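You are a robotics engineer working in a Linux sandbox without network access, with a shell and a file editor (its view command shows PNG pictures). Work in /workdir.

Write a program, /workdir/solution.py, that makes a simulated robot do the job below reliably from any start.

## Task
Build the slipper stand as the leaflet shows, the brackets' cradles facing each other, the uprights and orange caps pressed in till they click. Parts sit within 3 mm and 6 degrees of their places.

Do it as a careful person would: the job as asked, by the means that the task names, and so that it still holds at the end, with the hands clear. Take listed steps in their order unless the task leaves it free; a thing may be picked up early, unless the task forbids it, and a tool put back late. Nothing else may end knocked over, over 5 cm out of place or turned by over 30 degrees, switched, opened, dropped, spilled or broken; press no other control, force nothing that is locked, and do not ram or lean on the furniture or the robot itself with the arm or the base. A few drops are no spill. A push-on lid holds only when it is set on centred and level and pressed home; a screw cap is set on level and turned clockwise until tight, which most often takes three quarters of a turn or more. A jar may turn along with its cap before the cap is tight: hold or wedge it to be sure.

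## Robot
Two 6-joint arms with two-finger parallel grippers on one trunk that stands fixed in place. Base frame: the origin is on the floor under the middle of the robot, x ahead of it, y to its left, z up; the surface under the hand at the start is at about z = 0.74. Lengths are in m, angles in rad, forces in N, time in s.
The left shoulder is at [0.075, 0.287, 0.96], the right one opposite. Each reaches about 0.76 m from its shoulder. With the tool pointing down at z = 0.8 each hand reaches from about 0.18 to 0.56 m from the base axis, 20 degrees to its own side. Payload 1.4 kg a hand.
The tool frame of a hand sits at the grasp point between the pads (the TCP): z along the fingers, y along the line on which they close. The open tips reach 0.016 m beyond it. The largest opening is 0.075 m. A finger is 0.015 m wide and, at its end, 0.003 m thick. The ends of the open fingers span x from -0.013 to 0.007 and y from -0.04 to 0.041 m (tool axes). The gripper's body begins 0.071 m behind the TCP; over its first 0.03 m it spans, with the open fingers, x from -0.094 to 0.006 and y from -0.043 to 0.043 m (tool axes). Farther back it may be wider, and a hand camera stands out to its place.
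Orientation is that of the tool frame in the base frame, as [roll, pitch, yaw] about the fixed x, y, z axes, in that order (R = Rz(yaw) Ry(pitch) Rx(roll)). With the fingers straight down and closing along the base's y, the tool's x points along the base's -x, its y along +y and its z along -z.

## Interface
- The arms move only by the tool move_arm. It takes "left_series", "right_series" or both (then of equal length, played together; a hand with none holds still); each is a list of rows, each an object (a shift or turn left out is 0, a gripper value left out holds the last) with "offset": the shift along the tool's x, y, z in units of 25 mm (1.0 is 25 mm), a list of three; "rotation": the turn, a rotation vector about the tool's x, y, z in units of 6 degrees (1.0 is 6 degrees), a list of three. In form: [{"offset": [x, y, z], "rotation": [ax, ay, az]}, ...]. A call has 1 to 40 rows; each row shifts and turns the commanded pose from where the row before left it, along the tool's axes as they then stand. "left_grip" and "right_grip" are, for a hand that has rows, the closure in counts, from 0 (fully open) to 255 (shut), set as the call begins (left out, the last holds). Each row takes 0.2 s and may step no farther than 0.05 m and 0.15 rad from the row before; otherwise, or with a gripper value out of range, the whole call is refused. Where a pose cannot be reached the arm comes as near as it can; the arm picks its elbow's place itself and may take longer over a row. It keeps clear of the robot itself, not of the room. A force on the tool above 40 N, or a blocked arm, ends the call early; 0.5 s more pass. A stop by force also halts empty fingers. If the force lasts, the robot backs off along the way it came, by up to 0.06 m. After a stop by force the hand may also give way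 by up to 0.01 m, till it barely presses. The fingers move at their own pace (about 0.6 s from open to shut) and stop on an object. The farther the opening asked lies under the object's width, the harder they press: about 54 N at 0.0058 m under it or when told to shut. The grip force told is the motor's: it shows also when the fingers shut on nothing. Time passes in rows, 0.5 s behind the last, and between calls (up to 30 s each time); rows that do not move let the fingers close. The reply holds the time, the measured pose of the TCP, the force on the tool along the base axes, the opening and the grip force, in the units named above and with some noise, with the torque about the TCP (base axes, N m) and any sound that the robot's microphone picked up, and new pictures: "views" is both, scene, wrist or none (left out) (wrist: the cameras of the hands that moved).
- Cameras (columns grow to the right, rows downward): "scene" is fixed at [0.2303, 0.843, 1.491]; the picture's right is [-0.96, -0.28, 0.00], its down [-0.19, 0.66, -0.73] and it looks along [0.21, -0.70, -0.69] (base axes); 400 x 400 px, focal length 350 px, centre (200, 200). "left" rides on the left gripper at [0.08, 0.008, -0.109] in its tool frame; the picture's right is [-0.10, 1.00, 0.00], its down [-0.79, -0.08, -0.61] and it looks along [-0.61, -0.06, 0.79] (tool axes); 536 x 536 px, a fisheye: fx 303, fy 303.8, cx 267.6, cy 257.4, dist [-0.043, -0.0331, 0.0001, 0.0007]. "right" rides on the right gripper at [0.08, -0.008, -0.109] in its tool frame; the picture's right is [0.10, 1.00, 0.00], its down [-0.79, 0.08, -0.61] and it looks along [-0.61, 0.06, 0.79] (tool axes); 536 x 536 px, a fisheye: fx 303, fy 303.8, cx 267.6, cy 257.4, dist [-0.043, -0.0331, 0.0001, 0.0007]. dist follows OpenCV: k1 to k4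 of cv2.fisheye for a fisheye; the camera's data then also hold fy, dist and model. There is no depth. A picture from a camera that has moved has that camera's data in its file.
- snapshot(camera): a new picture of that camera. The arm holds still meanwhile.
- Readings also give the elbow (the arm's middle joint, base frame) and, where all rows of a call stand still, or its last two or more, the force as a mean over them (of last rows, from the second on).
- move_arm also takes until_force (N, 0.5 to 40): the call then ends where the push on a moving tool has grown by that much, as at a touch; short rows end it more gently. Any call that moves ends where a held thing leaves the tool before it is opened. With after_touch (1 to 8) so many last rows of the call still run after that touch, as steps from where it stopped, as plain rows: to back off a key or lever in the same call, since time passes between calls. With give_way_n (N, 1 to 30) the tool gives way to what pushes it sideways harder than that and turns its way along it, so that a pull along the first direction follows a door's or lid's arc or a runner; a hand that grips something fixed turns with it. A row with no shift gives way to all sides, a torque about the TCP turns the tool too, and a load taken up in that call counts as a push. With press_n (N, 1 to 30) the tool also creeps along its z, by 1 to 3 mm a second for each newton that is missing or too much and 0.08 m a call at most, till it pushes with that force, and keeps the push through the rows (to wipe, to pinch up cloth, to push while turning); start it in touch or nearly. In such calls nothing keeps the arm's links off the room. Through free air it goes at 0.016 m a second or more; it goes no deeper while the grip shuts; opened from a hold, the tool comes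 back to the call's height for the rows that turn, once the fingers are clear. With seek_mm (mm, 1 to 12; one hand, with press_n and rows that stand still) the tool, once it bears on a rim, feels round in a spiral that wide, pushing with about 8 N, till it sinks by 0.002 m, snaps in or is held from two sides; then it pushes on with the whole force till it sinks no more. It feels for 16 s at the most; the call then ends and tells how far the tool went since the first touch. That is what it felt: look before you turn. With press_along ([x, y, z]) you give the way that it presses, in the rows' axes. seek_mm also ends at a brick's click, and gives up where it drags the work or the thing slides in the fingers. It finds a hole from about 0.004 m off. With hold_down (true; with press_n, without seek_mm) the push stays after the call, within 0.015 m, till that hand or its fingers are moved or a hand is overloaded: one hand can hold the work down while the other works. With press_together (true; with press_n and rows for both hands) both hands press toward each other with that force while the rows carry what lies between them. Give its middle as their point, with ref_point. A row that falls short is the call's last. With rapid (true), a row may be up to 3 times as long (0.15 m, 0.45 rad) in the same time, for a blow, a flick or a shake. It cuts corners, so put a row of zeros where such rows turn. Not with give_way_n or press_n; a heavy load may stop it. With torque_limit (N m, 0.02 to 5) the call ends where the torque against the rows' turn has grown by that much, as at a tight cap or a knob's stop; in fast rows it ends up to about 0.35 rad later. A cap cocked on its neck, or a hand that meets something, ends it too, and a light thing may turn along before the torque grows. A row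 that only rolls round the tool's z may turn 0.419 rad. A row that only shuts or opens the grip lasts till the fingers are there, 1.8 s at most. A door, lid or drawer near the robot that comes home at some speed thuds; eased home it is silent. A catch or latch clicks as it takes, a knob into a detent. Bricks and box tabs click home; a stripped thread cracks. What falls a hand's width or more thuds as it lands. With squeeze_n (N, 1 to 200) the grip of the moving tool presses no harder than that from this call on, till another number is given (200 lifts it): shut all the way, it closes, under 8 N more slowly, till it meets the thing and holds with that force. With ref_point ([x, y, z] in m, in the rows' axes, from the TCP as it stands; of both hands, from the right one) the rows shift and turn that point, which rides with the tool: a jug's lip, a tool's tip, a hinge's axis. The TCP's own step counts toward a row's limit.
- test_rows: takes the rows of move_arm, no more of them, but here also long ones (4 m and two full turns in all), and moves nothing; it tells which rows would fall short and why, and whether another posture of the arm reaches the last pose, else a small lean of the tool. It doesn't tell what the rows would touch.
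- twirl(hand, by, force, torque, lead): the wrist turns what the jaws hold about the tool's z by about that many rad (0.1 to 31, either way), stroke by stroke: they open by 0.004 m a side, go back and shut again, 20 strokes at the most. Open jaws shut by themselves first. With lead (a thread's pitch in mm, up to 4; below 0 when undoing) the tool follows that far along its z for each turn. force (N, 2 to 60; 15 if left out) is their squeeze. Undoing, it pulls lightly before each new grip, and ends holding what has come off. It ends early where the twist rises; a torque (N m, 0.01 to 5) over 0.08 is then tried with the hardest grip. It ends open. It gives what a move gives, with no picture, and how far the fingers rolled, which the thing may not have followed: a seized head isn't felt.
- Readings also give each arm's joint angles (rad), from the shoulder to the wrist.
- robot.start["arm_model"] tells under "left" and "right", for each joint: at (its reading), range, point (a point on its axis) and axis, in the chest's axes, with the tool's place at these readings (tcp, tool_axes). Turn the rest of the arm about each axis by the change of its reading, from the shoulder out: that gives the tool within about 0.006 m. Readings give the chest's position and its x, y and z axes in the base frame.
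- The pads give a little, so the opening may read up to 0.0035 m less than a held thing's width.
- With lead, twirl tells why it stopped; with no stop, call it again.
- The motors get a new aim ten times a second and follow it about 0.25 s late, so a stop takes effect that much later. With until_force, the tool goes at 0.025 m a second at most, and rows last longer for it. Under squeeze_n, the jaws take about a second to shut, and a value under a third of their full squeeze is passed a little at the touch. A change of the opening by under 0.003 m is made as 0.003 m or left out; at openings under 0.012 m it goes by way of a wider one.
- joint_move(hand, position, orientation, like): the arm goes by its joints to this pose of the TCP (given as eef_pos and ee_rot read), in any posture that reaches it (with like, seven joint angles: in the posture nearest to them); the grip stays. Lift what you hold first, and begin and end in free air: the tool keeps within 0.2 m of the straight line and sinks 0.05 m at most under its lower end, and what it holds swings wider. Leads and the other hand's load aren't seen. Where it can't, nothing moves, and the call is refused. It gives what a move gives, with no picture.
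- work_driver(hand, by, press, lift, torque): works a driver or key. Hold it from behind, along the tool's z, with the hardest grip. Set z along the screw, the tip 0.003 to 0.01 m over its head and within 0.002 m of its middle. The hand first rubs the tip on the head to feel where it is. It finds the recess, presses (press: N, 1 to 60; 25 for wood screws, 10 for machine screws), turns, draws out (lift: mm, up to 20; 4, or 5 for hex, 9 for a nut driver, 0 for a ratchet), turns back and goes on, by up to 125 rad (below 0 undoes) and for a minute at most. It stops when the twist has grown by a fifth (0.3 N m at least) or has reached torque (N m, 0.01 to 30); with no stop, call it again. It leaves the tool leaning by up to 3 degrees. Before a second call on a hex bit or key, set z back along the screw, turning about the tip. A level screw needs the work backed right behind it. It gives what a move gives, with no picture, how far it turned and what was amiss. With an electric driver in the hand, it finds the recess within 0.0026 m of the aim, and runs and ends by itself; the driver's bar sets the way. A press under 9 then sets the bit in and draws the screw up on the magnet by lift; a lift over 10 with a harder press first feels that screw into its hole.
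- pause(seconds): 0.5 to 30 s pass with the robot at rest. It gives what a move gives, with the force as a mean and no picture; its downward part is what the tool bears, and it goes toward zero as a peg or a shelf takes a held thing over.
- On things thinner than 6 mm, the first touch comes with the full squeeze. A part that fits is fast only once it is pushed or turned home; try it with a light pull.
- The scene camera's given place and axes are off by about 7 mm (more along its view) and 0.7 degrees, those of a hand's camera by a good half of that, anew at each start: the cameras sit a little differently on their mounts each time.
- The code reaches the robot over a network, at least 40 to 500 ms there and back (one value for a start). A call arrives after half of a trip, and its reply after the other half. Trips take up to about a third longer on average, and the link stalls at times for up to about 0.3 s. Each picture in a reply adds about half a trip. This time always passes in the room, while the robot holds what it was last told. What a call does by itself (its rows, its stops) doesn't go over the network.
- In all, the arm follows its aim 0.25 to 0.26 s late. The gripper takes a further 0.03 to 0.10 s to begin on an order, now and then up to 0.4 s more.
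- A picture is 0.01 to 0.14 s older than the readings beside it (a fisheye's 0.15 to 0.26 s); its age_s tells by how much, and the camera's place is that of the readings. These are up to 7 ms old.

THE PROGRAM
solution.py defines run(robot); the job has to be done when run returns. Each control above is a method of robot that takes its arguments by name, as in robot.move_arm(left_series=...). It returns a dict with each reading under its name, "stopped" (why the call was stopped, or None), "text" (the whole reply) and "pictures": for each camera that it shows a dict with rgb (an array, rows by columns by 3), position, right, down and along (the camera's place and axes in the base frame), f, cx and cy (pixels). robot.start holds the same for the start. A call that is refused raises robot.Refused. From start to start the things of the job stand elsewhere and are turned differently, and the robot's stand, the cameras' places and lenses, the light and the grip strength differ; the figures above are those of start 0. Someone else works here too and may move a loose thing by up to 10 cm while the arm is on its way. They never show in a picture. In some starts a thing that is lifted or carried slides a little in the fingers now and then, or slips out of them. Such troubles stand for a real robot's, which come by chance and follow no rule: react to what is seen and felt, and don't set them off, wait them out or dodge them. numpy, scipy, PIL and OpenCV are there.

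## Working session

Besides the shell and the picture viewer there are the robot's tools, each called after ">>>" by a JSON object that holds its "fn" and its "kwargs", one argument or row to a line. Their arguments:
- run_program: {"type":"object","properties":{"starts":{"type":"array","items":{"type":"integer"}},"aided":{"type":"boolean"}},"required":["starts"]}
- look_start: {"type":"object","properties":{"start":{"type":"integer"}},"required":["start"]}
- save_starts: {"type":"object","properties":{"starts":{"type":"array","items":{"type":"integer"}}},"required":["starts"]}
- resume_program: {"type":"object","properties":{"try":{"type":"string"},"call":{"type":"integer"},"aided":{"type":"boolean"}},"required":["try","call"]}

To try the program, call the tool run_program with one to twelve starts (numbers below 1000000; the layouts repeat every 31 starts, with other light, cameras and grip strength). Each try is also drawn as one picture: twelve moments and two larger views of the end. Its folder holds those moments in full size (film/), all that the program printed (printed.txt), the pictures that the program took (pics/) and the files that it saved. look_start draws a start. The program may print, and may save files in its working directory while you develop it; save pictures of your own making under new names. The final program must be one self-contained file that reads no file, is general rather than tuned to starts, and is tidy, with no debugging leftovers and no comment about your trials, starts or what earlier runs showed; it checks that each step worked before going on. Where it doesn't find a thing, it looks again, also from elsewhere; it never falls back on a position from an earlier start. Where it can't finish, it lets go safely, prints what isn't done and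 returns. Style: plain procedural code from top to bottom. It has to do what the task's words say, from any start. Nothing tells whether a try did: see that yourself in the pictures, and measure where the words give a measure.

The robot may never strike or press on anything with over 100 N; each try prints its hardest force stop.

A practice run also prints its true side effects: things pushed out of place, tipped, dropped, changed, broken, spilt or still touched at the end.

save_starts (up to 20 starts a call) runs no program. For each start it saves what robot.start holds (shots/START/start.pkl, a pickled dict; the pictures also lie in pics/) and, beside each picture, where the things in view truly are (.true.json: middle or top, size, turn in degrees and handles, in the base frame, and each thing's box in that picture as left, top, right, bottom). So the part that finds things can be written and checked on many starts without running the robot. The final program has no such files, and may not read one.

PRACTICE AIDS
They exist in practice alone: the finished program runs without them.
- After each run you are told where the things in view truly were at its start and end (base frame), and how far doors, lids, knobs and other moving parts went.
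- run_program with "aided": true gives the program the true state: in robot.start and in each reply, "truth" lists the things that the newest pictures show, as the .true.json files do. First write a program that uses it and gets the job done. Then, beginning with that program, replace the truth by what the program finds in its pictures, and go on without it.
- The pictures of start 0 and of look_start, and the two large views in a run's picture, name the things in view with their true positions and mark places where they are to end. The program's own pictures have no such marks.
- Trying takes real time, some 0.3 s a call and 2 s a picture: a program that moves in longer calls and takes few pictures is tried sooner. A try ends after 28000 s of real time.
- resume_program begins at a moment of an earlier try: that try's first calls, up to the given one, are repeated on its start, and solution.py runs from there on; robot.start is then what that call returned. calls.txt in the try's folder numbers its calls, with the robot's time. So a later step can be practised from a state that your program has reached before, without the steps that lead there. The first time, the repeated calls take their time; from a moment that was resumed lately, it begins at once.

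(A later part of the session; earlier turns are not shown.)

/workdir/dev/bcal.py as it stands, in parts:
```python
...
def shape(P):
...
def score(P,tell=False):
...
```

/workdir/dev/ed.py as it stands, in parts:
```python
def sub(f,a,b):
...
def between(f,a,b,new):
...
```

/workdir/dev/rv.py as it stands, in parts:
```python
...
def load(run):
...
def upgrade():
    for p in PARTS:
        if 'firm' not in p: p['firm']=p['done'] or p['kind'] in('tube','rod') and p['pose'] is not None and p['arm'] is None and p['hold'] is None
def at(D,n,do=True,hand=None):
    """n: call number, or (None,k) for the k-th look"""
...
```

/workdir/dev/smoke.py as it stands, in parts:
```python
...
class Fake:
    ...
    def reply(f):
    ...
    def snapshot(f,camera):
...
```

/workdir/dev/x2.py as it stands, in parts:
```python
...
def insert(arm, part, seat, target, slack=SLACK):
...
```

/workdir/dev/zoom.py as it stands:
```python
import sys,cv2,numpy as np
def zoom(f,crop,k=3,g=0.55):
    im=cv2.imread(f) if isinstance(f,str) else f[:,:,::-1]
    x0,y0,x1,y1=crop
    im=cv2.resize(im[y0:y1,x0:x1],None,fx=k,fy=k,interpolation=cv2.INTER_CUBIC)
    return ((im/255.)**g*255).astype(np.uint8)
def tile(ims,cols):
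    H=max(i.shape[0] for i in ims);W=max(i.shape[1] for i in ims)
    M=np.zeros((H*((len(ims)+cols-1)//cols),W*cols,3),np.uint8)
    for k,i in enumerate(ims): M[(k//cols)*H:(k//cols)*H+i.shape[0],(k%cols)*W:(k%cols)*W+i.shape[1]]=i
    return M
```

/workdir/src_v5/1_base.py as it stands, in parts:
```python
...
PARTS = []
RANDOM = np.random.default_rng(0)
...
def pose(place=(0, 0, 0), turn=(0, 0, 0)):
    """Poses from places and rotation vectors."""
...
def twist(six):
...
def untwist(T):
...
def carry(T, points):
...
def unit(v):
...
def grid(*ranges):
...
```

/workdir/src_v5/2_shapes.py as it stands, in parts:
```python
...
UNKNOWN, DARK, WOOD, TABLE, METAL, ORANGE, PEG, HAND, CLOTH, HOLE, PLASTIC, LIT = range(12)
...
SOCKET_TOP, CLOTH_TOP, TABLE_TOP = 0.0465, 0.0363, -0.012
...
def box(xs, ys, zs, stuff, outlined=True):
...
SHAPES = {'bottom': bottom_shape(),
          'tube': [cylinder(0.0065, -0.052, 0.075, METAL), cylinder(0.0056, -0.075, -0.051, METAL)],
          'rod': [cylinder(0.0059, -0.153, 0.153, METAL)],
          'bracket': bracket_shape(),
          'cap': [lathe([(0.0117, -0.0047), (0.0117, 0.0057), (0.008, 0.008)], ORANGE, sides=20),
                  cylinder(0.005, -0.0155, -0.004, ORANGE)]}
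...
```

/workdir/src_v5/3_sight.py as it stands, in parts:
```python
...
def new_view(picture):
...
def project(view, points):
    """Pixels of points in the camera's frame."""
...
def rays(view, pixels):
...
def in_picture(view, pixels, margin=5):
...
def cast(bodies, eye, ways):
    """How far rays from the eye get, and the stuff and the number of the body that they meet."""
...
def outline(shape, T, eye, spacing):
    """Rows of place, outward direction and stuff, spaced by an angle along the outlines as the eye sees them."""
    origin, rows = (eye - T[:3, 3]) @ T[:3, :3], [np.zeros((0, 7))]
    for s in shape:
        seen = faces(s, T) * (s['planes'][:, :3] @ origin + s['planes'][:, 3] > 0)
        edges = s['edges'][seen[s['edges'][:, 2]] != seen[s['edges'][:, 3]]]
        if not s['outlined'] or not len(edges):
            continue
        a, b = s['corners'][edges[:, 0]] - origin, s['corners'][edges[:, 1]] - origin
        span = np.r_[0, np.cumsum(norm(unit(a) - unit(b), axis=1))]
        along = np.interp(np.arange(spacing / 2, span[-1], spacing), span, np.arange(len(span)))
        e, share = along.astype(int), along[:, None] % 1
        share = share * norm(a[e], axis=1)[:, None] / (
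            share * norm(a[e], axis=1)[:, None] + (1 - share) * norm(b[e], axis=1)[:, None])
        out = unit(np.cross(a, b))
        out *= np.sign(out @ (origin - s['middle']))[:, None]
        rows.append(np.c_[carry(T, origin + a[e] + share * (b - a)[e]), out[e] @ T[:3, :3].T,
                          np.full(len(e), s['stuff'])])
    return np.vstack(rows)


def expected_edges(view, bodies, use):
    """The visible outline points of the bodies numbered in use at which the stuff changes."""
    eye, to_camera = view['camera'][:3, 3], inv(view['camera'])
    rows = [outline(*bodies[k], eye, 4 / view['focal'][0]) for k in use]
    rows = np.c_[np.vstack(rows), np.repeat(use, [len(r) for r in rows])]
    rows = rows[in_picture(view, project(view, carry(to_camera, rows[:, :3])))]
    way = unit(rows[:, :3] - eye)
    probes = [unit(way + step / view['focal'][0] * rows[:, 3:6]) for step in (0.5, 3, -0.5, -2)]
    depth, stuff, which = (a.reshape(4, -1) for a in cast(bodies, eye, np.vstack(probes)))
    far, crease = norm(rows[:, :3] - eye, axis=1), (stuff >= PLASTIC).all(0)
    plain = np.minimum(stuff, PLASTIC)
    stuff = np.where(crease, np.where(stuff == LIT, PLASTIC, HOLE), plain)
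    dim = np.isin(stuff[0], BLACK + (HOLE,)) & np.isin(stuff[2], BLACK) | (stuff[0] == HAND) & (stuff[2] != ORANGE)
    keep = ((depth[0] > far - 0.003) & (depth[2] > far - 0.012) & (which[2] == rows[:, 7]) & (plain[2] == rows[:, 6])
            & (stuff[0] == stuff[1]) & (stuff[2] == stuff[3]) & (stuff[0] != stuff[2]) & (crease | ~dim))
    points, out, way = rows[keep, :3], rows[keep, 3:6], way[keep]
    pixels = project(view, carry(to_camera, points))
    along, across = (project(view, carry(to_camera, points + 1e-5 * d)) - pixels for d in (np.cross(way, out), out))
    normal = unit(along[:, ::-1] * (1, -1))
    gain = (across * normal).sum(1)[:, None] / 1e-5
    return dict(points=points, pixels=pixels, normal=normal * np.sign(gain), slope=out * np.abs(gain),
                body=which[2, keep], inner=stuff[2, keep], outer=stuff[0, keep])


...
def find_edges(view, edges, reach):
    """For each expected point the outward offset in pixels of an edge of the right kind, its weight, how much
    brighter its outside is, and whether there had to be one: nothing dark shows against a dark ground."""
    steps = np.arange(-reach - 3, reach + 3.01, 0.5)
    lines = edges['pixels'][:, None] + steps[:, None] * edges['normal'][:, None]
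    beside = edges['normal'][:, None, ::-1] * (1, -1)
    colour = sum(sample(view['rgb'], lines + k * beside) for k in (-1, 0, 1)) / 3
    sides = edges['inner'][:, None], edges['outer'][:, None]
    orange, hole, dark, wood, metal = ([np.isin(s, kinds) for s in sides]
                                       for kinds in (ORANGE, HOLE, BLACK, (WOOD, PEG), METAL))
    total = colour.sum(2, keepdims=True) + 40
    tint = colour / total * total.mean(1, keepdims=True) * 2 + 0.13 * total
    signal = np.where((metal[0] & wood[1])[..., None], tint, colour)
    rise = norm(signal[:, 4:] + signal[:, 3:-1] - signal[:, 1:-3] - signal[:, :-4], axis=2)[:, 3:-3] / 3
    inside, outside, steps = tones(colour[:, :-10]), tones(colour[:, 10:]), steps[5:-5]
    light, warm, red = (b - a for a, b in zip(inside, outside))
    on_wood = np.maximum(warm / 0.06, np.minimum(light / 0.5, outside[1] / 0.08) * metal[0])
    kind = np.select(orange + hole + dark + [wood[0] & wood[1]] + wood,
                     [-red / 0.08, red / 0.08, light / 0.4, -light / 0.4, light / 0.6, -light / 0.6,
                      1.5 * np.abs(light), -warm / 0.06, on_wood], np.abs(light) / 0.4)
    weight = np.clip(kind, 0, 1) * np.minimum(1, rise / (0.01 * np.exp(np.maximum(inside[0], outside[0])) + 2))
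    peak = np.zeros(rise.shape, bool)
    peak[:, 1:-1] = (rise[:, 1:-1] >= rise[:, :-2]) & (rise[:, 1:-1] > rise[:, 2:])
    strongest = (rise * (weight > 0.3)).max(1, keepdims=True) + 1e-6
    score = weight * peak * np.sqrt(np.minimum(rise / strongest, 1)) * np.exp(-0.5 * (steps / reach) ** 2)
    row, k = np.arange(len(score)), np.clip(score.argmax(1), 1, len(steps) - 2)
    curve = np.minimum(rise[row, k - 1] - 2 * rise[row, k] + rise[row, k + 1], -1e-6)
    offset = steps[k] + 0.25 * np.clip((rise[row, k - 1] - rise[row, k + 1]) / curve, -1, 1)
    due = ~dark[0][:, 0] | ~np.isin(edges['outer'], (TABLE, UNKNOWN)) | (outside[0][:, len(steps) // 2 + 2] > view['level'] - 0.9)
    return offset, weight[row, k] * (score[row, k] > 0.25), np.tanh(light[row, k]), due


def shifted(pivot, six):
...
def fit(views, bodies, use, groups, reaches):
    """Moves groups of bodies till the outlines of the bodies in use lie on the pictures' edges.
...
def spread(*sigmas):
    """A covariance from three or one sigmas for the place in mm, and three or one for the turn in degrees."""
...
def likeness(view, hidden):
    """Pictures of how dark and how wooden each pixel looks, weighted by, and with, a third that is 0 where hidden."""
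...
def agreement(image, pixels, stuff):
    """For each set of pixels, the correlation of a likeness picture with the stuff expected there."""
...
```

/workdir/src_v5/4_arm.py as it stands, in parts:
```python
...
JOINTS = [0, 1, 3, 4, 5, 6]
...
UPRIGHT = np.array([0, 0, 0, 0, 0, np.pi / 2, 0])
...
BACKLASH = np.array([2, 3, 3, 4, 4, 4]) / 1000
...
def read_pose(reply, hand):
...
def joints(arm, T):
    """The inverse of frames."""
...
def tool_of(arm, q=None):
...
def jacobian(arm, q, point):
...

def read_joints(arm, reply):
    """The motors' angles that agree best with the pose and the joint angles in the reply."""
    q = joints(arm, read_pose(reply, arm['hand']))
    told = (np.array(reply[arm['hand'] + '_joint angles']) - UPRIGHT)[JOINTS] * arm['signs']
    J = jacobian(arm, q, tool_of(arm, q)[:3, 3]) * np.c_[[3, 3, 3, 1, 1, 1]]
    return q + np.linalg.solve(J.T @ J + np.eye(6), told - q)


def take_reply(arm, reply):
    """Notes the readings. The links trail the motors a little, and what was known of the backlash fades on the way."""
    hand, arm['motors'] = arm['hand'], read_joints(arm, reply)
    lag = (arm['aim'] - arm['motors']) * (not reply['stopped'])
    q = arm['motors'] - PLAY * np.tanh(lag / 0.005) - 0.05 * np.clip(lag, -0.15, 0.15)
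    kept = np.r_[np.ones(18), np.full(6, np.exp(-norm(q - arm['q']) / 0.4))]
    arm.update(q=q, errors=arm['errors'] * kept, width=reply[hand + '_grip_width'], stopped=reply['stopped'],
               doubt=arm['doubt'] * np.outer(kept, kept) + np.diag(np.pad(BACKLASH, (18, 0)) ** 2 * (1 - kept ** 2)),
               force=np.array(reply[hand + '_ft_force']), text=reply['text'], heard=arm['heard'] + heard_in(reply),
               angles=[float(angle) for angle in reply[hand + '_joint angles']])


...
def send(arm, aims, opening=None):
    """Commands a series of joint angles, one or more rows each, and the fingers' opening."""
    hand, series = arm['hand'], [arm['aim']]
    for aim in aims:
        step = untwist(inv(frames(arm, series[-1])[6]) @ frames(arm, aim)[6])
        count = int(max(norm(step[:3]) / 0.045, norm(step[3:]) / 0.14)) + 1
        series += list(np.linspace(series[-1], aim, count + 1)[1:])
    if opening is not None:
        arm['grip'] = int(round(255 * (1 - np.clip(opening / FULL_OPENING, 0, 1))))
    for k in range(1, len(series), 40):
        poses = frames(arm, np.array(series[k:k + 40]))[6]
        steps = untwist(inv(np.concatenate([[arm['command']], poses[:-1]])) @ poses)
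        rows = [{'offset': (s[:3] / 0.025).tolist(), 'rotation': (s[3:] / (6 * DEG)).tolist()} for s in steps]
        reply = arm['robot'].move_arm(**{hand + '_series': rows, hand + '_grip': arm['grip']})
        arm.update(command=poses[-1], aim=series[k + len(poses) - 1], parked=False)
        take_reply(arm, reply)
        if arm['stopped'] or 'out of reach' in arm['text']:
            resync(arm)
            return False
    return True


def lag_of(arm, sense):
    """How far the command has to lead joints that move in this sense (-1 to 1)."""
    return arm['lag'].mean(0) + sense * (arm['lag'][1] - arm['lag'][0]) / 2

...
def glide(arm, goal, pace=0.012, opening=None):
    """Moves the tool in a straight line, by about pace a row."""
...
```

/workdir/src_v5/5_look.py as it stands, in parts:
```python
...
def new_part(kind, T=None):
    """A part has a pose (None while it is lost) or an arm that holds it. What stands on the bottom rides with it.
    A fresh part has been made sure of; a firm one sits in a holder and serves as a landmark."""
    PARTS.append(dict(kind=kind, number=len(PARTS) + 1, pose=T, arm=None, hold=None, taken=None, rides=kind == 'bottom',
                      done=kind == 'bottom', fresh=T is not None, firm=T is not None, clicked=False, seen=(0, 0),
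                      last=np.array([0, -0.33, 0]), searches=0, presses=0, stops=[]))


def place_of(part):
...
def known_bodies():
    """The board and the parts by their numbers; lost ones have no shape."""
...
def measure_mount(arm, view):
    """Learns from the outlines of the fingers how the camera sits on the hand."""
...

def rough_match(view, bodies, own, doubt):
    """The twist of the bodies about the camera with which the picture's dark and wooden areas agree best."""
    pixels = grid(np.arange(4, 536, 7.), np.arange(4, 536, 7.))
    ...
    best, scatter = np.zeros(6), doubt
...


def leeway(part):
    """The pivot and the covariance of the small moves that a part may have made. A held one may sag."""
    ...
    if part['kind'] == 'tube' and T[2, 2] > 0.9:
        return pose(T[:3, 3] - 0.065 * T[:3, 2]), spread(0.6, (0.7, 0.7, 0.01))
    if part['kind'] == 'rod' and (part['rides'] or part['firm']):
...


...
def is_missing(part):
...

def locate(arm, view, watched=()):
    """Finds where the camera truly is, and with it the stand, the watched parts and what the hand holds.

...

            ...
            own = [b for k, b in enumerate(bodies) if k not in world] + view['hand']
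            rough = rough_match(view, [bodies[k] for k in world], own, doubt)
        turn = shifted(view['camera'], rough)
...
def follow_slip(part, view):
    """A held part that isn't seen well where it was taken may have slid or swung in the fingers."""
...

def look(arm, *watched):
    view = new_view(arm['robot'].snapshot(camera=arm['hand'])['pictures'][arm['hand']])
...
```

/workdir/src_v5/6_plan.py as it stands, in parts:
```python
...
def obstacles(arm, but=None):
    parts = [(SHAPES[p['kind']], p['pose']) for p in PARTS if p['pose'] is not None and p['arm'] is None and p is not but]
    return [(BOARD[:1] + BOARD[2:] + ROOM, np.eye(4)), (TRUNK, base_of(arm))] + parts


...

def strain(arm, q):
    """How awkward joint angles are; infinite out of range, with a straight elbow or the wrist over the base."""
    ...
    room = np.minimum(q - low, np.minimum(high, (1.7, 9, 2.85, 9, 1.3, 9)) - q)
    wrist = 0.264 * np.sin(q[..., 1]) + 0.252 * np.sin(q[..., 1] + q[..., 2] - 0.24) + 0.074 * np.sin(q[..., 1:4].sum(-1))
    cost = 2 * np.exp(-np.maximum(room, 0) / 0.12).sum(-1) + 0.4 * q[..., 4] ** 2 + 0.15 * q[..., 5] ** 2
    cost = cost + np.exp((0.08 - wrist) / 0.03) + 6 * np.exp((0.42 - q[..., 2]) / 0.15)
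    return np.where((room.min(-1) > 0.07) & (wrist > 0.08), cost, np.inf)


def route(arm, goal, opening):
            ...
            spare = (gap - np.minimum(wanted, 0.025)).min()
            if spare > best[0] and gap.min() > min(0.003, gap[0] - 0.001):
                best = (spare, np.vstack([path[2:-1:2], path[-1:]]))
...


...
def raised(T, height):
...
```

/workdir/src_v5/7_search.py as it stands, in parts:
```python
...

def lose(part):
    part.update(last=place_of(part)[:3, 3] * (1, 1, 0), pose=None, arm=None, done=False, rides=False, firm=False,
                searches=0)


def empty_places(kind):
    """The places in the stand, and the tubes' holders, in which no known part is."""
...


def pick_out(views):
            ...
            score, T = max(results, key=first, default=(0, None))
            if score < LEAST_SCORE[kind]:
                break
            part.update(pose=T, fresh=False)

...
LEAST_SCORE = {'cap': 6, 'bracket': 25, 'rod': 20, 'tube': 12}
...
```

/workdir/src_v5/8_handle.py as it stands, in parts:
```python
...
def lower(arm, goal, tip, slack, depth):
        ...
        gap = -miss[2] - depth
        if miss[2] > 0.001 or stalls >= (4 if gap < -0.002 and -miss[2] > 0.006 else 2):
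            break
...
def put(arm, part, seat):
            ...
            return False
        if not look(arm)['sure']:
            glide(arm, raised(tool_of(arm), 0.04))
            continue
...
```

```bash
cd /workdir && python - <<'E'
import sys; sys.path.insert(0,'dev')
from ed import *
f='src/3_sight.py'
sub(f,'''"""Rows of place, outward direction and stuff, spaced by an angle along the outlines as the eye sees them."""
    origin, rows = (eye - T[:3, 3]) @ T[:3, :3], [np.zeros((0, 7))]''','''"""Rows of place, outward direction, stuff and steepness, spaced by an angle along the outlines as the eye sees them."""
    origin, rows = (eye - T[:3, 3]) @ T[:3, :3], [np.zeros((0, 8))]''')
sub(f,'''                          np.full(len(e), s['stuff'])])''','''                          np.full(len(e), s['stuff']), np.abs(unit(b - a)[e] @ T[2, :3])])''')
sub(f,"(which[2] == rows[:, 7])","(which[2] == rows[:, 8])")
sub(f,"body=which[2, keep], inner=stuff[2, keep], outer=stuff[0, keep])","body=which[2, keep], inner=stuff[2, keep], outer=stuff[0, keep], steep=rows[keep, 7] > 0.7)")
sub(f,'''brighter its outside is, and whether there had to be one: nothing dark shows against a dark ground."""''','''brighter its outside is, and whether there had to be one: nothing dark shows against a dark ground, and upright
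    metal is dull."""''')
sub(f,'''    kind = np.select(orange + hole + dark + [wood[0] & wood[1]] + wood,
                     [-red / 0.08, red / 0.08, light / 0.4, -light / 0.4, light / 0.6, -light / 0.6,
                      1.5 * np.abs(light), -warm / 0.06, on_wood], np.abs(light) / 0.4)''','''    dull = metal[0] & dark[1] & edges['steep'][:, None]
    kind = np.select(orange + hole + [dull] + dark + [wood[0] & wood[1]] + wood,
                     [-red / 0.08, red / 0.08, light / 0.4, -light / 0.4, np.maximum(-light / 0.6, light / 1.2),
                      light / 0.6, -light / 0.6, 1.5 * np.abs(light), -warm / 0.06, on_wood], np.abs(light) / 0.4)''')
sub(f,'''    due = ~dark[0][:, 0] | ~np.isin(edges['outer'], (TABLE, UNKNOWN)) | (outside[0][:, len(steps) // 2 + 2] > view['level'] - 0.9)
    return offset, weight[row, k] * (score[row, k] > 0.25), np.tanh(light[row, k]), due''','''    dusky = np.isin(edges['outer'], (TABLE, UNKNOWN)) & (outside[0][:, len(steps) // 2 + 2] < view['level'] - 0.9)
    due = ~(dark[0][:, 0] & dusky | dull[:, 0])
    return offset, weight[row, k] * (score[row, k] > 0.25), np.tanh(light[row, k]), due''')
f='src/4_arm.py'
between(f,'def read_joints','def take_reply','''def read_joints(arm, reply):
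    """The motors' angles that agree best with the pose and the joint angles in the reply."""
    told = (np.array(reply[arm['hand'] + '_joint angles']) - UPRIGHT)[JOINTS] * arm['signs']
    q = joints(arm, read_pose(reply, arm['hand']))
    if np.abs(q - told).max() > 0.2:
        return told
    J = jacobian(arm, q, tool_of(arm, q)[:3, 3]) * np.c_[[3, 3, 3, 1, 1, 1]]
    return q + np.linalg.solve(J.T @ J + np.eye(6), told - q)


''')
f='src/6_plan.py'
sub(f,'''def strain(arm, q):''','''def wrist_reach(q):
    """How far out from the base's axis the wrist is."""
    return 0.264 * np.sin(q[..., 1]) + 0.252 * np.sin(q[..., 1] + q[..., 2] - 0.24) + 0.074 * np.sin(q[..., 1:4].sum(-1))


def strain(arm, q):''')
sub(f,'''    wrist = 0.264 * np.sin(q[..., 1]) + 0.252 * np.sin(q[..., 1] + q[..., 2] - 0.24) + 0.074 * np.sin(q[..., 1:4].sum(-1))
    cost =''','''    cost =''')
sub(f,'''    cost = cost + np.exp((0.08 - wrist) / 0.03) + 6 * np.exp((0.42 - q[..., 2]) / 0.15)
    return np.where((room.min(-1) > 0.07) & (wrist > 0.08), cost, np.inf)''','''    cost = cost + np.exp((0.08 - wrist_reach(q)) / 0.03) + 6 * np.exp((0.42 - q[..., 2]) / 0.15)
    return np.where((room.min(-1) > 0.07) & (wrist_reach(q) > 0.08), cost, np.inf)''')
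sub(f,'''            if spare > best[0] and gap.min() > min(0.003, gap[0] - 0.001):''','''            free = gap.min() > min(0.003, gap[0] - 0.001) and wrist_reach(path).min() > min(0.06, wrist_reach(start) - 0.005)
            if spare > best[0] and free:''')
sub(f,'''    parts = [(SHAPES[p['kind']], p['pose']) for p in PARTS if p['pose'] is not None and p['arm'] is None and p is not but]
''','''    """What is in an arm's way. A part that has gone out of sight may still be where it was."""
    parts = [(SHAPES[p['kind']], T) for p in PARTS for T in (p['pose'], p['ghost'])
             if T is not None and p['arm'] is None and p is not but]
''')
f='src/5_look.py'
sub(f,"last=np.array([0, -0.33, 0]), searches=0, presses=0, stops=[]))","last=np.array([0, -0.33, 0]), ghost=None, searches=0, losses=0, presses=0, stops=[]))")
between(f,'def rough_match','def leeway','''def rough_match(view, bodies, own, pivot, doubt):
    """The twist of the bodies about a pivot with which the picture's dark and wooden areas agree best."""
    pixels = grid(np.arange(4, 536, 7.), np.arange(4, 536, 7.))
    ways, camera = rays(view, pixels), view['camera']
    hidden = (cast(own, camera[:3, 3], ways @ camera[:3, :3].T)[1] > 0) | ~in_picture(view, pixels)
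    hidden = cv2.dilate(hidden.reshape(76, 76).T.astype(np.uint8), np.ones((3, 3), np.uint8))
    image = likeness(view, cv2.resize(hidden, view['rgb'].shape[1::-1], interpolation=cv2.INTER_NEAREST) > 0)
    best, scatter = np.zeros(6), doubt
    for blur in (6, 4, 2.5, 1.5):
        eye, blurred = inv(shifted(pivot, best)) @ camera, cv2.GaussianBlur(image, (0, 0), blur)
        ways = rays(view, RANDOM.uniform(0, 536, (2500, 2))) @ eye[:3, :3].T
        depth, stuff, _ = cast(bodies, eye[:3, 3], ways)
        points, stuff = carry(inv(pivot), eye[:3, 3] + depth[:, None] * ways)[stuff > 0], stuff[stuff > 0]
        for _ in range(3):
            tries = RANDOM.multivariate_normal(best, scatter, 120)
            scores = agreement(blurred, project(view, carry(inv(camera) @ pivot @ twist(tries), points)), stuff)
            elite = tries[np.argsort(scores - 0.001 * (tries @ inv(doubt) * tries).sum(1))[-20:]]
            best, scatter = elite.mean(0), 0.3 * scatter + 1.1 * np.cov(elite.T)
    return best


''')
sub(f,"rough = rough_match(view, [bodies[k] for k in world], own, doubt)","rough = rough_match(view, [bodies[k] for k in world], own, view['camera'], doubt)")
sub(f,"return pose(T[:3, 3] - 0.065 * T[:3, 2]), spread(0.6, (0.7, 0.7, 0.01))","return pose(T[:3, 3] - 0.065 * T[:3, 2]), spread((0.6, 0.6, 0.6 if part['firm'] else 3), (0.7, 0.7, 0.01))")
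between(f,'def look(arm',None,'''def follow_stand(arm, view, watched):
    """A stand that isn't seen where it was may have been pushed; says whether the view found it elsewhere."""
    riders, bodies, start = [p for p in PARTS if p['rides']], known_bodies(), PARTS[0]['pose']
    numbers, places = [p['number'] for p in riders], [p['pose'] for p in riders]
    own = view['hand'] + [bodies[p['number']] for p in PARTS if p['arm'] is arm]
    ground = [box((-0.17, 0.17), (-0.23, 0.23), (TABLE_TOP, 0), WOOD)]
    for distance in (15, 50, 50):
        doubt = spread((distance, distance, 0.01), (0.003, 0.003, distance / 5))
        rough = shifted(start, rough_match(view, [bodies[k] for k in numbers] + [(ground, start)], own, start, doubt))
        moved = [(s, rough @ T if k in numbers else T) for k, (s, T) in enumerate(bodies)]
        twists, _, count, found = fit([view], moved, [1], [(numbers, rough @ start, doubt / 25)], (16, 12, 9, 7, 5, 3))
        if found[1] > max(0.55 * count[1], 30):
            for part, T in zip(riders, places):
                part['pose'] = shifted(rough @ start, twists[0]) @ rough @ T
            if locate(arm, view, watched) and PARTS[0]['seen'][1] > max(0.7 * PARTS[0]['seen'][0], 40):
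                return True
    for part, T in zip(riders, places):
        part['pose'] = T
    PARTS[0]['seen'] = (100, 0)
    return False


def look(arm, *watched):
    view = new_view(arm['robot'].snapshot(camera=arm['hand'])['pictures'][arm['hand']])
    arm['doubt'] = arm['doubt'] + np.diag(np.pad(BACKLASH, (18, 0)) ** 2 / 4)
    if arm['held'] is None and arm['mount_checks'] < 3 and arm['width'] < 0.04:
        measure_mount(arm, view)
    view['sure'] = locate(arm, view, watched)
    if arm['located'] and (not view['sure'] or is_missing(PARTS[0])):
        view['sure'] |= follow_stand(arm, view, watched)
    if view['sure'] and arm['held'] is not None:
        follow_slip(arm['held'], view)
    return view
''')
f='src/7_search.py'
between(f,'def lose','def empty_places','''def lose(part):
    part.update(last=place_of(part)[:3, 3] * (1, 1, 0), ghost=part['pose'] if part['arm'] is None else None, pose=None,
                arm=None, done=False, rides=False, firm=False, searches=0, losses=part['losses'] + 1)


''')
sub(f,'''            if score < LEAST_SCORE[kind]:
                break
            part.update(pose=T, fresh=False)''','''            if score < LEAST_SCORE[kind] * (np.clip(part['losses'] / 2, 1, 2) if part['searches'] < 2 else 1):
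                break
            part.update(pose=T, ghost=None, fresh=False)''')
sub(f,'''            return True
    return False


def inspect''','''            return True
    part['ghost'] = None
    return False


def inspect''')
f='src/8_handle.py'
sub(f,"stalls >= (4 if gap < -0.002 and -miss[2] > 0.006 else 2)","stalls >= (4 if abs(gap) > 0.002 and -miss[2] > 0.006 else 2)")
sub(f,'''        if not look(arm)['sure']:
            glide(arm, raised(tool_of(arm), 0.04))''','''        if not look(arm)['sure'] or seat['rides'] and is_missing(PARTS[0]):
            glide(arm, raised(tool_of(arm), 0.04))''')
E
sed -i "s/        if 'firm' not in p:/        p.setdefault('ghost',None); p.setdefault('losses',0)\n        if 'firm' not in p:/" dev/rv.py
dev/mk.sh dev/dbg.py dev/log.py dev/y1.py; python dev/insp.py 017_start15 4 97,99 97 99 95 91; python dev/tz.py 017_start15 4 91 95 97 99
cat > dev/stand.py <<'E'
# stand.py RUN from to step [shift]: test follow_stand on the looks of a run
import sys; sys.path.insert(0,'/workdir/dev')
from rv import *
D=load(sys.argv[1]); a,b,st=map(int,sys.argv[2:5]); size=float(sys.argv[5]) if len(sys.argv)>5 else 0
R=np.random.default_rng(1)
for k,l in list(enumerate(D['looks']))[::st]:
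    if not a<=l[0]<=b: continue
    arm,v=at(D,(None,k)); seen0=PARTS[0]['seen']; T0=PARTS[0]['pose'].copy(); tool0=tool_of(arm)
    arm,v=at(D,(None,k),False); w=[PARTS[i-1] for i in l[3]]
    ang=R.uniform(0,6.28); d=size*R.uniform(0.15,1); M=shifted(T0,np.array([d*np.cos(ang),d*np.sin(ang),0,0,0,R.uniform(-3,3)*d]))
    for p in PARTS:
        if p['rides']: p['pose']=M@p['pose']
    t=time.process_time(); ok=locate(arm,v,w); s1=PARTS[0]['seen']; r=None
    if not ok or is_missing(PARTS[0]): r=follow_stand(arm,v,w)
    print(l[0],l[1][0],'orig %d/%d'%seen0[::-1],'shift %.0f'%(d*1000),ok,'%d/%d'%s1[::-1],'->',r,'%d/%d'%PARTS[0]['seen'][::-1],'stand err',(untwist(inv(T0)@PARTS[0]['pose'])*[1000,1000,1000,57,57,57])[[0,1,5]].round(1),'tool err',((tool_of(arm)-tool0)[:3,3]*1000).round(1),'%.1fs'%(time.process_time()-t))
E
python dev/stand.py 017_start15 101 130 1
```

```text
1865 solution.py
97,99 from [-62, 153, 106, 0, 0, 10, -9, 3, 0] [([-63, 153, 101, 0, 0, 10, -2, -10, 0], (20.9)), ([-63, 153, 103, 0, 0, -10, 3, 10, 0], (17.0)), ([-62, 153, 106, 10, -2, 0, -2, -10, 0], 0)] 0s
97 from [-62, 153, 106, 0, 0, 10, -9, 3, 0] [([-68, 152, 111, 0, 0, 10, -3, -9, 0], (12.9)), ([-64, 152, 109, 0, 0, -10, 3, 9, 0], (9.6)), ([-62, 153, 106, 10, -2, 0, -2, -10, 0], 0)] 0s
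99 from [-62, 153, 106, 0, 0, 10, -9, 3, 0] [([-62, 153, 102, 0, 0, 10, -2, -10, 0], (12.5)), ([-63, 153, 103, 0, 0, -10, 2, 10, 0], (10.6)), ([-62, 153, 106, 10, -2, 0, -2, -10, 0], 0)] 0s
95 from [-63, 153, 104, 0, 0, 10, -9, 3, 0] [([-63, 153, 103, 0, 0, 10, -5, -9, 0], (10.0)), ([-65, 156, 109, 0, 0, -10, 6, 8, 0], (0.1)), ([-63, 153, 104, 9, -5, 0, -5, -9, 0], 0)] 0s
91 from [-62, 152, 103, 0, 0, 10, -9, 3, 0] [([-61, 154, 101, 0, 0, 10, 5, -9, 0], (20.7)), ([-61, 155, 102, 0, 0, -10, -4, 9, 0], (11.5)), ([-62, 152, 103, 9, 5, 0, 5, -9, 0], 0)] 0s
91 tube (np.float64(55.0), np.float64(50.0)) [-62.4 152.3 102.8] [-0.2 -0.1 57.3]
95 tube (np.float64(35.0), np.float64(25.0)) [-62.7 153.1 104.2] [-0.4  0.3 57.3]
97 tube (np.float64(0.0), np.float64(0.0)) [-62.2 153.  106.1] [-0.2  0.1 57.3]
99 tube (np.float64(0.0), np.float64(0.0)) [-62.4 153.  106.1] [-0.2  0.1 57.3]
101 l orig 119/163 shift 0 True 119/163 -> None 119/163 stand err [ 0. -0. -0.] tool err [-0. -0.  0.] 0.1s
103 l orig 9/249 shift 0 True 9/249 -> True 162/228 stand err [ -4.9 -27.3   5.2] tool err [-0.1 -0.2  0.1] 3.3s
105 l orig 13/189 shift 0 True 13/189 -> False 0/100 stand err [-0.  0.  0.] tool err [-0.1  0.1  0.1] 2.6s
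108 r orig 1/16 shift 0 True 1/16 -> False 0/100 stand err [-0.  0.  0.] tool err [0. 0. 0.] 0.9s
110 r orig 1/9 shift 0 True 1/9 -> None 1/9 stand err [-0.  0.  0.] tool err [0. 0. 0.] 0.6s
118 r orig 0/0 shift 0 True 0/0 -> None 0/0 stand err [-0.  0.  0.] tool err [0. 0. 0.] 0.6s
120 r orig 1/9 shift 0 True 1/9 -> None 1/9 stand err [-0.  0.  0.] tool err [0. 0. 0.] 0.5s
122 r orig 8/180 shift 0 True 8/180 -> True 145/174 stand err [ -5.2 -28.4   5.1] tool err [-0.1 -0.   0.1] 2.0s
124 r orig 9/179 shift 0 True 9/179 -> True 152/179 stand err [ -4.9 -28.5   5.1] tool err [-0.  -0.   0.1] 1.9s
```

```bash
cd /workdir && cat > dev/stand0.py <<'E'
import sys; sys.path.insert(0,'/workdir/dev')
from rv import *
for run in sys.argv[1:]:
    D=load(run); rows=[]
    for k,l in enumerate(D['looks']):
        arm,v=at(D,(None,k)); c,f=PARTS[0]['seen']; rows.append((f/max(c,1),c,l[0],v['share'],None if arm['held'] is None else arm['held']['kind']))
    print(run,len(rows),[('%.2f'%a,int(c),n,'%.2f'%s,h) for a,c,n,s,h in sorted(r for r in rows if r[1]>12)[:7]])
E
(python dev/stand0.py 017_start1 017_start2 017_start4 > /tmp/a.txt &  python dev/stand0.py 017_start12 017_start26 > /tmp/b.txt; wait); cat /tmp/a.txt /tmp/b.txt; python dev/stand.py 017_start12 20 900 7 0.1
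```

```text
017_start1 142 [('0.07', 14, 28, '0.81', None), ('0.29', 17, 30, '0.83', 'tube'), ('0.35', 17, 21, '0.85', None), ('0.51', 75, 497, '0.63', None), ('0.54', 92, 306, '0.91', None), ('0.55', 82, 336, '0.88', None), ('0.55', 91, 311, '0.90', None)]
017_start2 143 [('0.44', 97, 336, '0.88', 'rod'), ('0.50', 141, 487, '0.62', None), ('0.50', 125, 485, '0.66', None), ('0.52', 31, 90, '0.80', None), ('0.52', 67, 334, '0.88', None), ('0.57', 89, 327, '0.88', None), ('0.58', 142, 192, '0.70', None)]
017_start4 160 [('0.46', 82, 605, '0.73', None), ('0.50', 82, 378, '0.87', None), ('0.52', 116, 439, '0.76', None), ('0.52', 69, 354, '0.80', None), ('0.54', 126, 445, '0.73', None), ('0.56', 105, 8, '0.90', None), ('0.58', 83, 384, '0.87', None)]
017_start12 154 [('0.32', 34, 488, '0.84', None), ('0.36', 88, 283, '0.64', None), ('0.36', 74, 564, '0.67', None), ('0.39', 74, 290, '0.67', None), ('0.46', 81, 281, '0.68', None), ('0.47', 74, 381, '0.86', None), ('0.52', 89, 603, '0.74', None)]
017_start26 156 [('0.51', 72, 367, '0.87', None), ('0.52', 154, 456, '0.67', None), ('0.53', 150, 280, '0.68', None), ('0.53', 81, 369, '0.89', 'rod'), ('0.55', 44, 7, '0.91', None), ('0.55', 86, 335, '0.91', None), ('0.57', 119, 282, '0.70', None)]
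20 r orig 0/0 shift 96 True 0/0 -> None 0/0 stand err [-95.5  -7.  -11.7] tool err [0. 0. 0.] 0.2s
46 l orig 167/179 shift 42 False 173/177 -> True 167/180 stand err [ 0.4 -1.1 -0. ] tool err [ 0.2 -0.8  0.1] 1.8s
95 r orig 34/38 shift 50 True 2/73 -> False 0/100 stand err [ 23.3 -44.    0.9] tool err [ 0.  -0.  -0.1] 1.2s
124 r orig 158/179 shift 79 True 5/160 -> True 154/179 stand err [ 0.5 -0.5  0. ] tool err [ 0.2 -0.6  0.6] 1.7s
167 r orig 129/151 shift 82 False 128/150 -> True 130/150 stand err [-0.   0.2 -0. ] tool err [-0.   0.1 -0. ] 1.7s
205 r orig 161/204 shift 26 True 136/223 -> None 136/223 stand err [-6.6  5.5 -0.5] tool err [-9.7  7.3  0.5] 1.7s
242 r orig 0/0 shift 37 True 0/0 -> None 0/0 stand err [10.8 35.7  3.2] tool err [0. 0. 0.] 2.0s
276 r orig 54/74 shift 56 False 132/135 -> False 0/100 stand err [-8.8 55.7  9.2] tool err [ 0.4  0.5 -0.2] 2.2s
297 r orig 157/173 shift 77 True 0/0 -> None 0/0 stand err [ 74.3 -18.5   1.1] tool err [-0.   0.  -0.1] 0.1s
324 l orig 153/153 shift 29 True 75/192 -> True 148/151 stand err [ 0.8  2.7 -0.3] tool err [ 0.5  0.1 -1.2] 2.5s
358 l orig 64/97 shift 25 True 3/92 -> False 0/100 stand err [-24.6  -2.7   1. ] tool err [-0.1 -0.  -0.1] 1.1s
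381 l orig 35/74 shift 67 True 5/50 -> False 0/100 stand err [ 11.  -66.3   9.6] tool err [-0. -0. -0.] 0.8s
410 l orig 64/96 shift 60 True 25/75 -> True 66/94 stand err [-2.4  0.3 -0.6] tool err [ 0.1 -0.2 -0. ] 0.7s
436 l orig 73/74 shift 70 False 78/80 -> True 73/74 stand err [ 0.2 -0.  -0. ] tool err [ 0.2 -0.  -0. ] 2.7s
462 l orig 122/126 shift 37 False 138/141 -> True 122/126 stand err [-0.1  0.1  0. ] tool err [-0.1  0.1  0. ] 3.1s
482 r orig 3/3 shift 58 True 0/0 -> None 0/0 stand err [-58.3  -3.4   5.1] tool err [0. 0. 0.] 0.7s
501 r orig 85/108 shift 85 True 19/50 -> True 80/109 stand err [ 0.5  0.5 -0.3] tool err [-0.1  0.1  0.1] 1.2s
530 l orig 84/115 shift 31 True 28/107 -> False 0/100 stand err [  7.5 -30.5   3.3] tool err [-0.1 -0.1  0.1] 3.1s
564 r orig 27/74 shift 22 True 52/62 -> None 52/62 stand err [ 9.4 19.1  2.7] tool err [-1.1  0.2 -0.3] 1.8s
603 r orig 46/89 shift 90 False 96/119 -> False 0/100 stand err [ 57.5 -68.7  -0.9] tool err [0.4 0.1 0.7] 3.0s
634 r orig 0/0 shift 16 True 0/0 -> None 0/0 stand err [-2.3 15.4  0.8] tool err [0. 0. 0.] 1.7s
```

```bash
cd /workdir && python - <<'E'
import sys; sys.path.insert(0,'dev')
from ed import *
f='src/5_look.py'
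sub(f,'''def locate(arm, view, watched=()):''','''def stand_seen():
    """How many outline points of the stand, as far as it is built, were last expected and found."""
    return np.sum([p['seen'] for p in PARTS if p['rides'] and p['firm']], 0)


def locate(arm, view, watched=()):''')
between(f,'def follow_stand','def look(arm','''def follow_stand(arm, view, watched):
    """A stand that isn't seen where it was may have been pushed; says whether the view found it elsewhere."""
    riders, bodies, start = [p for p in PARTS if p['rides']], known_bodies(), PARTS[0]['pose']
    numbers, places = [p['number'] for p in riders], [p['pose'] for p in riders]
    own = view['hand'] + [bodies[p['number']] for p in PARTS if p['arm'] is arm]
    ground = [box((-0.17, 0.17), (-0.23, 0.23), (TABLE_TOP, 0), WOOD)]
    for distance in (15, 30, 50, 50):
        doubt = spread((distance, distance, 0.01), (0.003, 0.003, distance / 5))
        rough = shifted(start, rough_match(view, [bodies[k] for k in numbers] + [(ground, start)], own, start, doubt))
        moved = [(s, rough @ T if k in numbers else T) for k, (s, T) in enumerate(bodies)]
        twists, _, count, found = fit([view], moved, numbers, [(numbers, rough @ start, doubt / 25)], (16, 12, 9, 7, 5, 3))
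        if found.sum() > max(0.55 * count.sum(), 30):
            for part, T in zip(riders, places):
                part['pose'] = shifted(rough @ start, twists[0]) @ rough @ T
            if locate(arm, view, watched) and stand_seen()[1] > max(0.68 * stand_seen()[0], 40):
                return True
    for part, T in zip(riders, places):
        part['pose'] = T
    return False


''')
sub(f,'''    if arm['located'] and (not view['sure'] or is_missing(PARTS[0])):
        view['sure'] |= follow_stand(arm, view, watched)
''','''    view['stand'] = view['sure'] and stand_seen()[1] > 0.45 * (stand_seen()[0] - 20)
    if arm['located'] and not view['stand'] and follow_stand(arm, view, watched):
        view.update(sure=True, stand=True)
''')
f='src/8_handle.py'
sub(f,"if not look(arm)['sure'] or seat['rides'] and is_missing(PARTS[0]):","if not look(arm)['stand' if seat['rides'] else 'sure']:")
E
dev/mk.sh dev/dbg.py dev/log.py dev/y1.py
sed -i "s/c,f=PARTS\[0\]\['seen'\]; rows.append((f\/max(c,1)/c,f=stand_seen(); rows.append((f\/max(c-20,1) if c>25 else 1/" dev/stand0.py
sed -i "s/if not ok or is_missing(PARTS\[0\])/if not ok or stand_seen()[1]<=0.45*(stand_seen()[0]-20)/" dev/stand.py
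(python dev/stand0.py 017_start2 017_start4 > /tmp/a.txt &  python dev/stand0.py 017_start12 017_start26 > /tmp/b.txt; wait); cat /tmp/a.txt /tmp/b.txt; python dev/stand.py 017_start26 100 900 7 0.1 | cut -c1-150
```

```text
1870 solution.py
017_start2 143 [('0.59', 105, 336, '0.88', 'rod'), ('0.60', 125, 485, '0.66', None), ('0.63', 159, 487, '0.62', None), ('0.66', 185, 9, '0.89', None), ('0.72', 140, 46, '0.77', 'tube'), ('0.73', 225, 419, '0.68', None), ('0.74', 90, 327, '0.88', None)]
017_start4 160 [('0.65', 144, 605, '0.73', None), ('0.69', 105, 8, '0.90', None), ('0.70', 168, 236, '0.73', None), ('0.71', 218, 67, '0.81', None), ('0.71', 178, 57, '0.78', None), ('0.72', 163, 234, '0.72', None), ('0.72', 103, 347, '0.83', None)]
017_start12 154 [('0.59', 131, 283, '0.64', None), ('0.65', 104, 290, '0.67', None), ('0.67', 77, 381, '0.86', None), ('0.68', 118, 476, '0.75', None), ('0.70', 136, 14, '0.67', None), ('0.71', 140, 281, '0.68', None), ('0.72', 164, 564, '0.67', None)]
017_start26 156 [('0.69', 223, 456, '0.67', None), ('0.71', 218, 458, '0.72', None), ('0.71', 72, 367, '0.87', None), ('0.73', 429, 585, '0.72', 'cap'), ('0.73', 143, 14, '0.74', None), ('0.73', 240, 280, '0.68', None), ('0.73', 91, 369, '0.89', 'rod')]
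121 r orig 42/56 shift 96 True 0/0 -> None 0/0 stand err [-95.4  -7.2 -11.6] tool err [-0.9  0.2  0.8] 0.1s
160 r orig 11/15 shift 42 True 4/30 -> False 4/30 stand err [ 39.3 -13.3  -1.1] tool err [-0.1  0.   0.1] 1.8s
196 r orig 176/179 shift 50 False 168/202 -> True 174/176 stand err [-0.5  0.1  0. ] tool err [-0.3  0.1  0.1] 2.4s
219 r orig 12/12 shift 79 True 1/17 -> None 1/17 stand err [77.9 13.6  1. ] tool err [ 0.  0. -0.] 1.1s
240 r orig 0/0 shift 82 True 0/0 -> None 0/0 stand err [-39.3  72.   -5.5] tool err [0. 0. 0.] 2.7s
264 r orig 115/173 shift 26 False 112/164 -> True 122/173 stand err [-0.5  0.2  0.3] tool err [-0.1 -0.   0.1] 3.1s
280 l orig 79/150 shift 37 False 138/186 -> False 138/186 stand err [10.9 35.6  3.2] tool err [-0.9 -2.7  2.6] 3.2s
320 l orig 136/139 shift 56 False 124/137 -> True 137/143 stand err [0.5 0.3 0.1] tool err [ 0.2  0.3 -0. ] 2.4s
341 l orig 152/155 shift 77 False 157/158 -> True 154/156 stand err [ 0.4 -0.2  0.1] tool err [ 0.2 -0.1  0. ] 3.1s
371 l orig 107/108 shift 29 False 43/81 -> False 43/81 stand err [-4.7 28.3  4.6] tool err [ 0.2 -0.1  1.2] 3.9s
399 l orig 40/66 shift 25 True 31/70 -> None 31/70 stand err [-24.7  -2.5   1. ] tool err [ 0.2  0.2 -0.3] 0.2s
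425 l orig 71/116 shift 67 False 76/121 -> True 73/116 stand err [ 0.5 -0.4  0. ] tool err [ 0.1 -0.2  0.3] 3.4s
454 r orig 54/58 shift 60 False 87/90 -> True 53/56 stand err [ 0.8  0.1 -0.1] tool err [ 0.8  0.1 -0.1] 2.8s
475 l orig 19/20 shift 70 False 59/76 -> True 19/20 stand err [-0.8  0.  -0.2] tool err [-0.1 -0.4  0. ] 2.7s
502 r orig 0/0 shift 37 True 0/0 -> None 0/0 stand err [-31.  -20.4   4.3] tool err [0. 0. 0.] 0.2s
547 r orig 81/84 shift 58 False 119/127 -> True 83/86 stand err [-0.1  1.  -0.2] tool err [-0.   0.6  0.2] 1.7s
579 r orig 45/64 shift 85 True 4/29 -> None 4/29 stand err [50.  68.3  5.4] tool err [ 1.1 -0.1  0.2] 2.1s
608 r orig 31/39 shift 31 True 11/70 -> True 28/38 stand err [-0.2 -1.  -0.5] tool err [ 0.3  0.  -0.2] 2.5s
640 r orig 118/120 shift 22 True 117/121 -> None 117/121 stand err [ 6.9 19.1  2. ] tool err [10.9 16.5 -0.3] 0.7s
```

```bash
cd /workdir && cat dev/util.py dev/mk.sh dev/smoke.py dev/lg.py; grep -l "DEBUG\|six_" dev/*.py
```

```text
import sys,pickle,types,time,json,glob; sys.path.insert(0,'/workdir/build'); sys.path.insert(0,'/workdir/dev')
import sol
from sol import *
from zoom import zoom,tile
np.set_printoptions(precision=1,suppress=True,linewidth=200)
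def truth(s):
    D={}
    for f in glob.glob(f'/workdir/shots/{s}/pics/*.true.json'):
        j=json.load(open(f)); L=j if isinstance(j,list) else j.get('things',j)
        for t in L: D[t['name'],tuple(t['centre'])]=t
    L=list(D.values())
    r=min((t for t in L if t['name']=='shelf rod'),key=lambda t:t['centre'][1])
    return np.array(r['centre'])-[0,0.221,0.016],L
def overlay(view,bodies,use=None,k=2,g=0.7,found=True):
    im=cv2.resize(view['rgb'][:,:,::-1].astype(np.uint8),None,fx=k,fy=k,interpolation=cv2.INTER_CUBIC)
    im=((im/255.)**g*255).astype(np.uint8)
    E=expected_edges(view,bodies,use if use is not None else list(range(len(bodies))))
    off,w,*_=find_edges(view,E,2.5)
    for u,o,ww in zip(E['pixels'],off,w):
        cv2.circle(im,tuple((((u+0.5)*k-0.5)*16).astype(int)),int(16*0.45*k),(0,255,0) if ww>0 and abs(o)<1 else (255,0,255),-1,cv2.LINE_AA,4)
    return im
def six(T): return untwist(T)*np.r_[[1000]*3,[1/DEG]*3]
#!/bin/bash
# usage: mk.sh [extra dev files] -> solution.py and build/sol.py
cd /workdir
cat src/*.py > build/sol.py
cat build/sol.py "$@" > solution.py
python -m py_compile solution.py && wc -l solution.py
# smoke.py START : runs solution.py's control flow on a kinematic fake robot (vision stubbed by truth)
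import sys,os,pickle,time; sys.path.insert(0,'/workdir'); sys.path.insert(0,'/workdir/dev')
import numpy as np, solution as S, world
from solution import *
s=int(sys.argv[1]); os.chdir('/tmp')
S.dump=lambda:open('/tmp/log.txt','w').write('\n'.join(S.LOG))
start=pickle.load(open(f'/workdir/shots/{s}/start.pkl','rb'))
board=pose(world.world(s)); true=[p['pose'] for p in world.PARTS]
rng=np.random.default_rng(s)
class Fake:
    class Refused(Exception): pass
    def __init__(f): f.start=start; f.T={h:read_pose(start,h) for h in ('left','right')}; f.w={'left':.075,'right':.075}; f.t=0; f.snap=False
    def reply(f):
        r=dict(stopped=None,text='heard: snap' if f.snap else '',time_s=f.t); f.snap=False
        for h,T in f.T.items():
            r.update({h+'_eef_pos':T[:3,3],h+'_ee_rot':Rotation.from_matrix(T[:3,:3]).as_euler('xyz'),h+"_grip_width":f.w[h],h+"_joint angles":np.insert(joints(ARMS[h],T)*ARMS[h]["signs"],2,0)+UPRIGHT,h+'_ft_force':[0,0,0]})
        return r
    def move_arm(f,**k):
        for h in f.T:
            for row in k.get(h+'_series',[]):
                assert np.isfinite(row['offset']).all() and norm(row['offset'])<=2 and norm(row['rotation'])*6*DEG<=.15
                f.T[h]=f.T[h]@pose(np.array(row['offset'])*.025,np.array(row['rotation'])*6*DEG); f.t+=.2
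            if h+'_grip' in k:
                w=.075*(1-k[h+'_grip']/255); fr=sys._getframe()
                while fr and fr.f_code.co_name!='pick': fr=fr.f_back
                if w==0 and fr: w=fr.f_locals['width']-.001
                elif w==0 and ARMS[h]['held']: w=f.w[h]
                f.w[h]=w
        f.t+=.7; return f.reply()
    def joint_move(f,**k): return f.reply()
    def snapshot(f,camera):
        p=dict(start['pictures'][camera])
        if camera!='scene':
            C=f.T[camera]@ARMS[camera]['mount']; p.update(position=C[:3,3],right=C[:3,0],down=C[:3,1],along=C[:3,2])
        return dict(pictures={camera:p},text='')
fake=Fake()
S.FRICTION*=0.01
def locate(arm,view,watched=()):
    view['share']=1
    for p in PARTS: p['seen']=(50,50)
    return True
def pick_out(views):
    for p,T in zip(PARTS,true):
        if p['pose'] is None: p['pose']=T
def push(arm,force,point):
    if force>rng.uniform(8,45) and force>9: fake.snap=True
    return S.send(arm,[arm['aim']])
S.locate=locate; S.pick_out=pick_out; S.push=push; S.measure_mount=lambda a,v:None; S.find_board=lambda v,i:(board,1)
cur={}
old=S.inspect
def inspect(p): cur['T']=p['pose']; old(p)
S.tried=lambda part,T,*a:(99,T,(50,50))
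def identify(p,line,views): S.DEBUG.append([]); return 99,cur['T']
S.inspect=inspect; S.identify=identify
t=time.time(); S.run(fake)
print(s,'robot %.0fs'%fake.t,'cpu %.0f'%(time.time()-t),'done',sum(p['done'] for p in PARTS)-1, 'plans',sum('PLAN' in l for l in S.LOG))
# lg.py RUN [from [to]] [grep regex]: condensed log
import sys,glob,re
run=glob.glob(f'/workdir/runs/{sys.argv[1]}')[0]
a=int(sys.argv[2]) if len(sys.argv)>2 else 0; b=int(sys.argv[3]) if len(sys.argv)>3 else 9999
pat=sys.argv[4] if len(sys.argv)>4 else '.'
out=[]
for l in open(run+'/log.txt'):
    m=re.match(r'\[(\d+) (\d+)s\] (.*)',l)
    if not m: out.append(l.rstrip()); continue
    n=int(m[1]); t=m[3]
    if not a<=n<=b or not re.search(pat,t) or 'CHECKPOINT' in t: continue
    t=re.sub(r'\s+',' ',t).replace('[ ','[').replace(' ]',']').replace('-0. ','0 ').replace('-0.]','0]').replace('. ',' ').replace('.]',']').strip()
    t=t.replace('[0 0 0 0 0 0]','').replace(' True','').replace('look right','R').replace('look left','L')
    if t.startswith('truth'): t=re.sub(r'@\[.*?\]','',t); out[-1:]=[(out[-1] if out else '')+' '+t[6:].replace('| stand ERR','S')]; continue
    if t.startswith('push') and out and ' push' in out[-1]: out[-1]+=' | '+re.sub(r'moved \[(\S+ \S+ \S+).*',r'\1',t[5:]); continue
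    if t.startswith('push'): t=re.sub(r'moved \[(\S+ \S+ \S+).*',r'\1',t)
    out.append(f'{n} {t}'[:260])
print('\n'.join(out))
dev/insp.py
dev/log.py
dev/smoke.py
dev/w6.py
dev/w7.py
```

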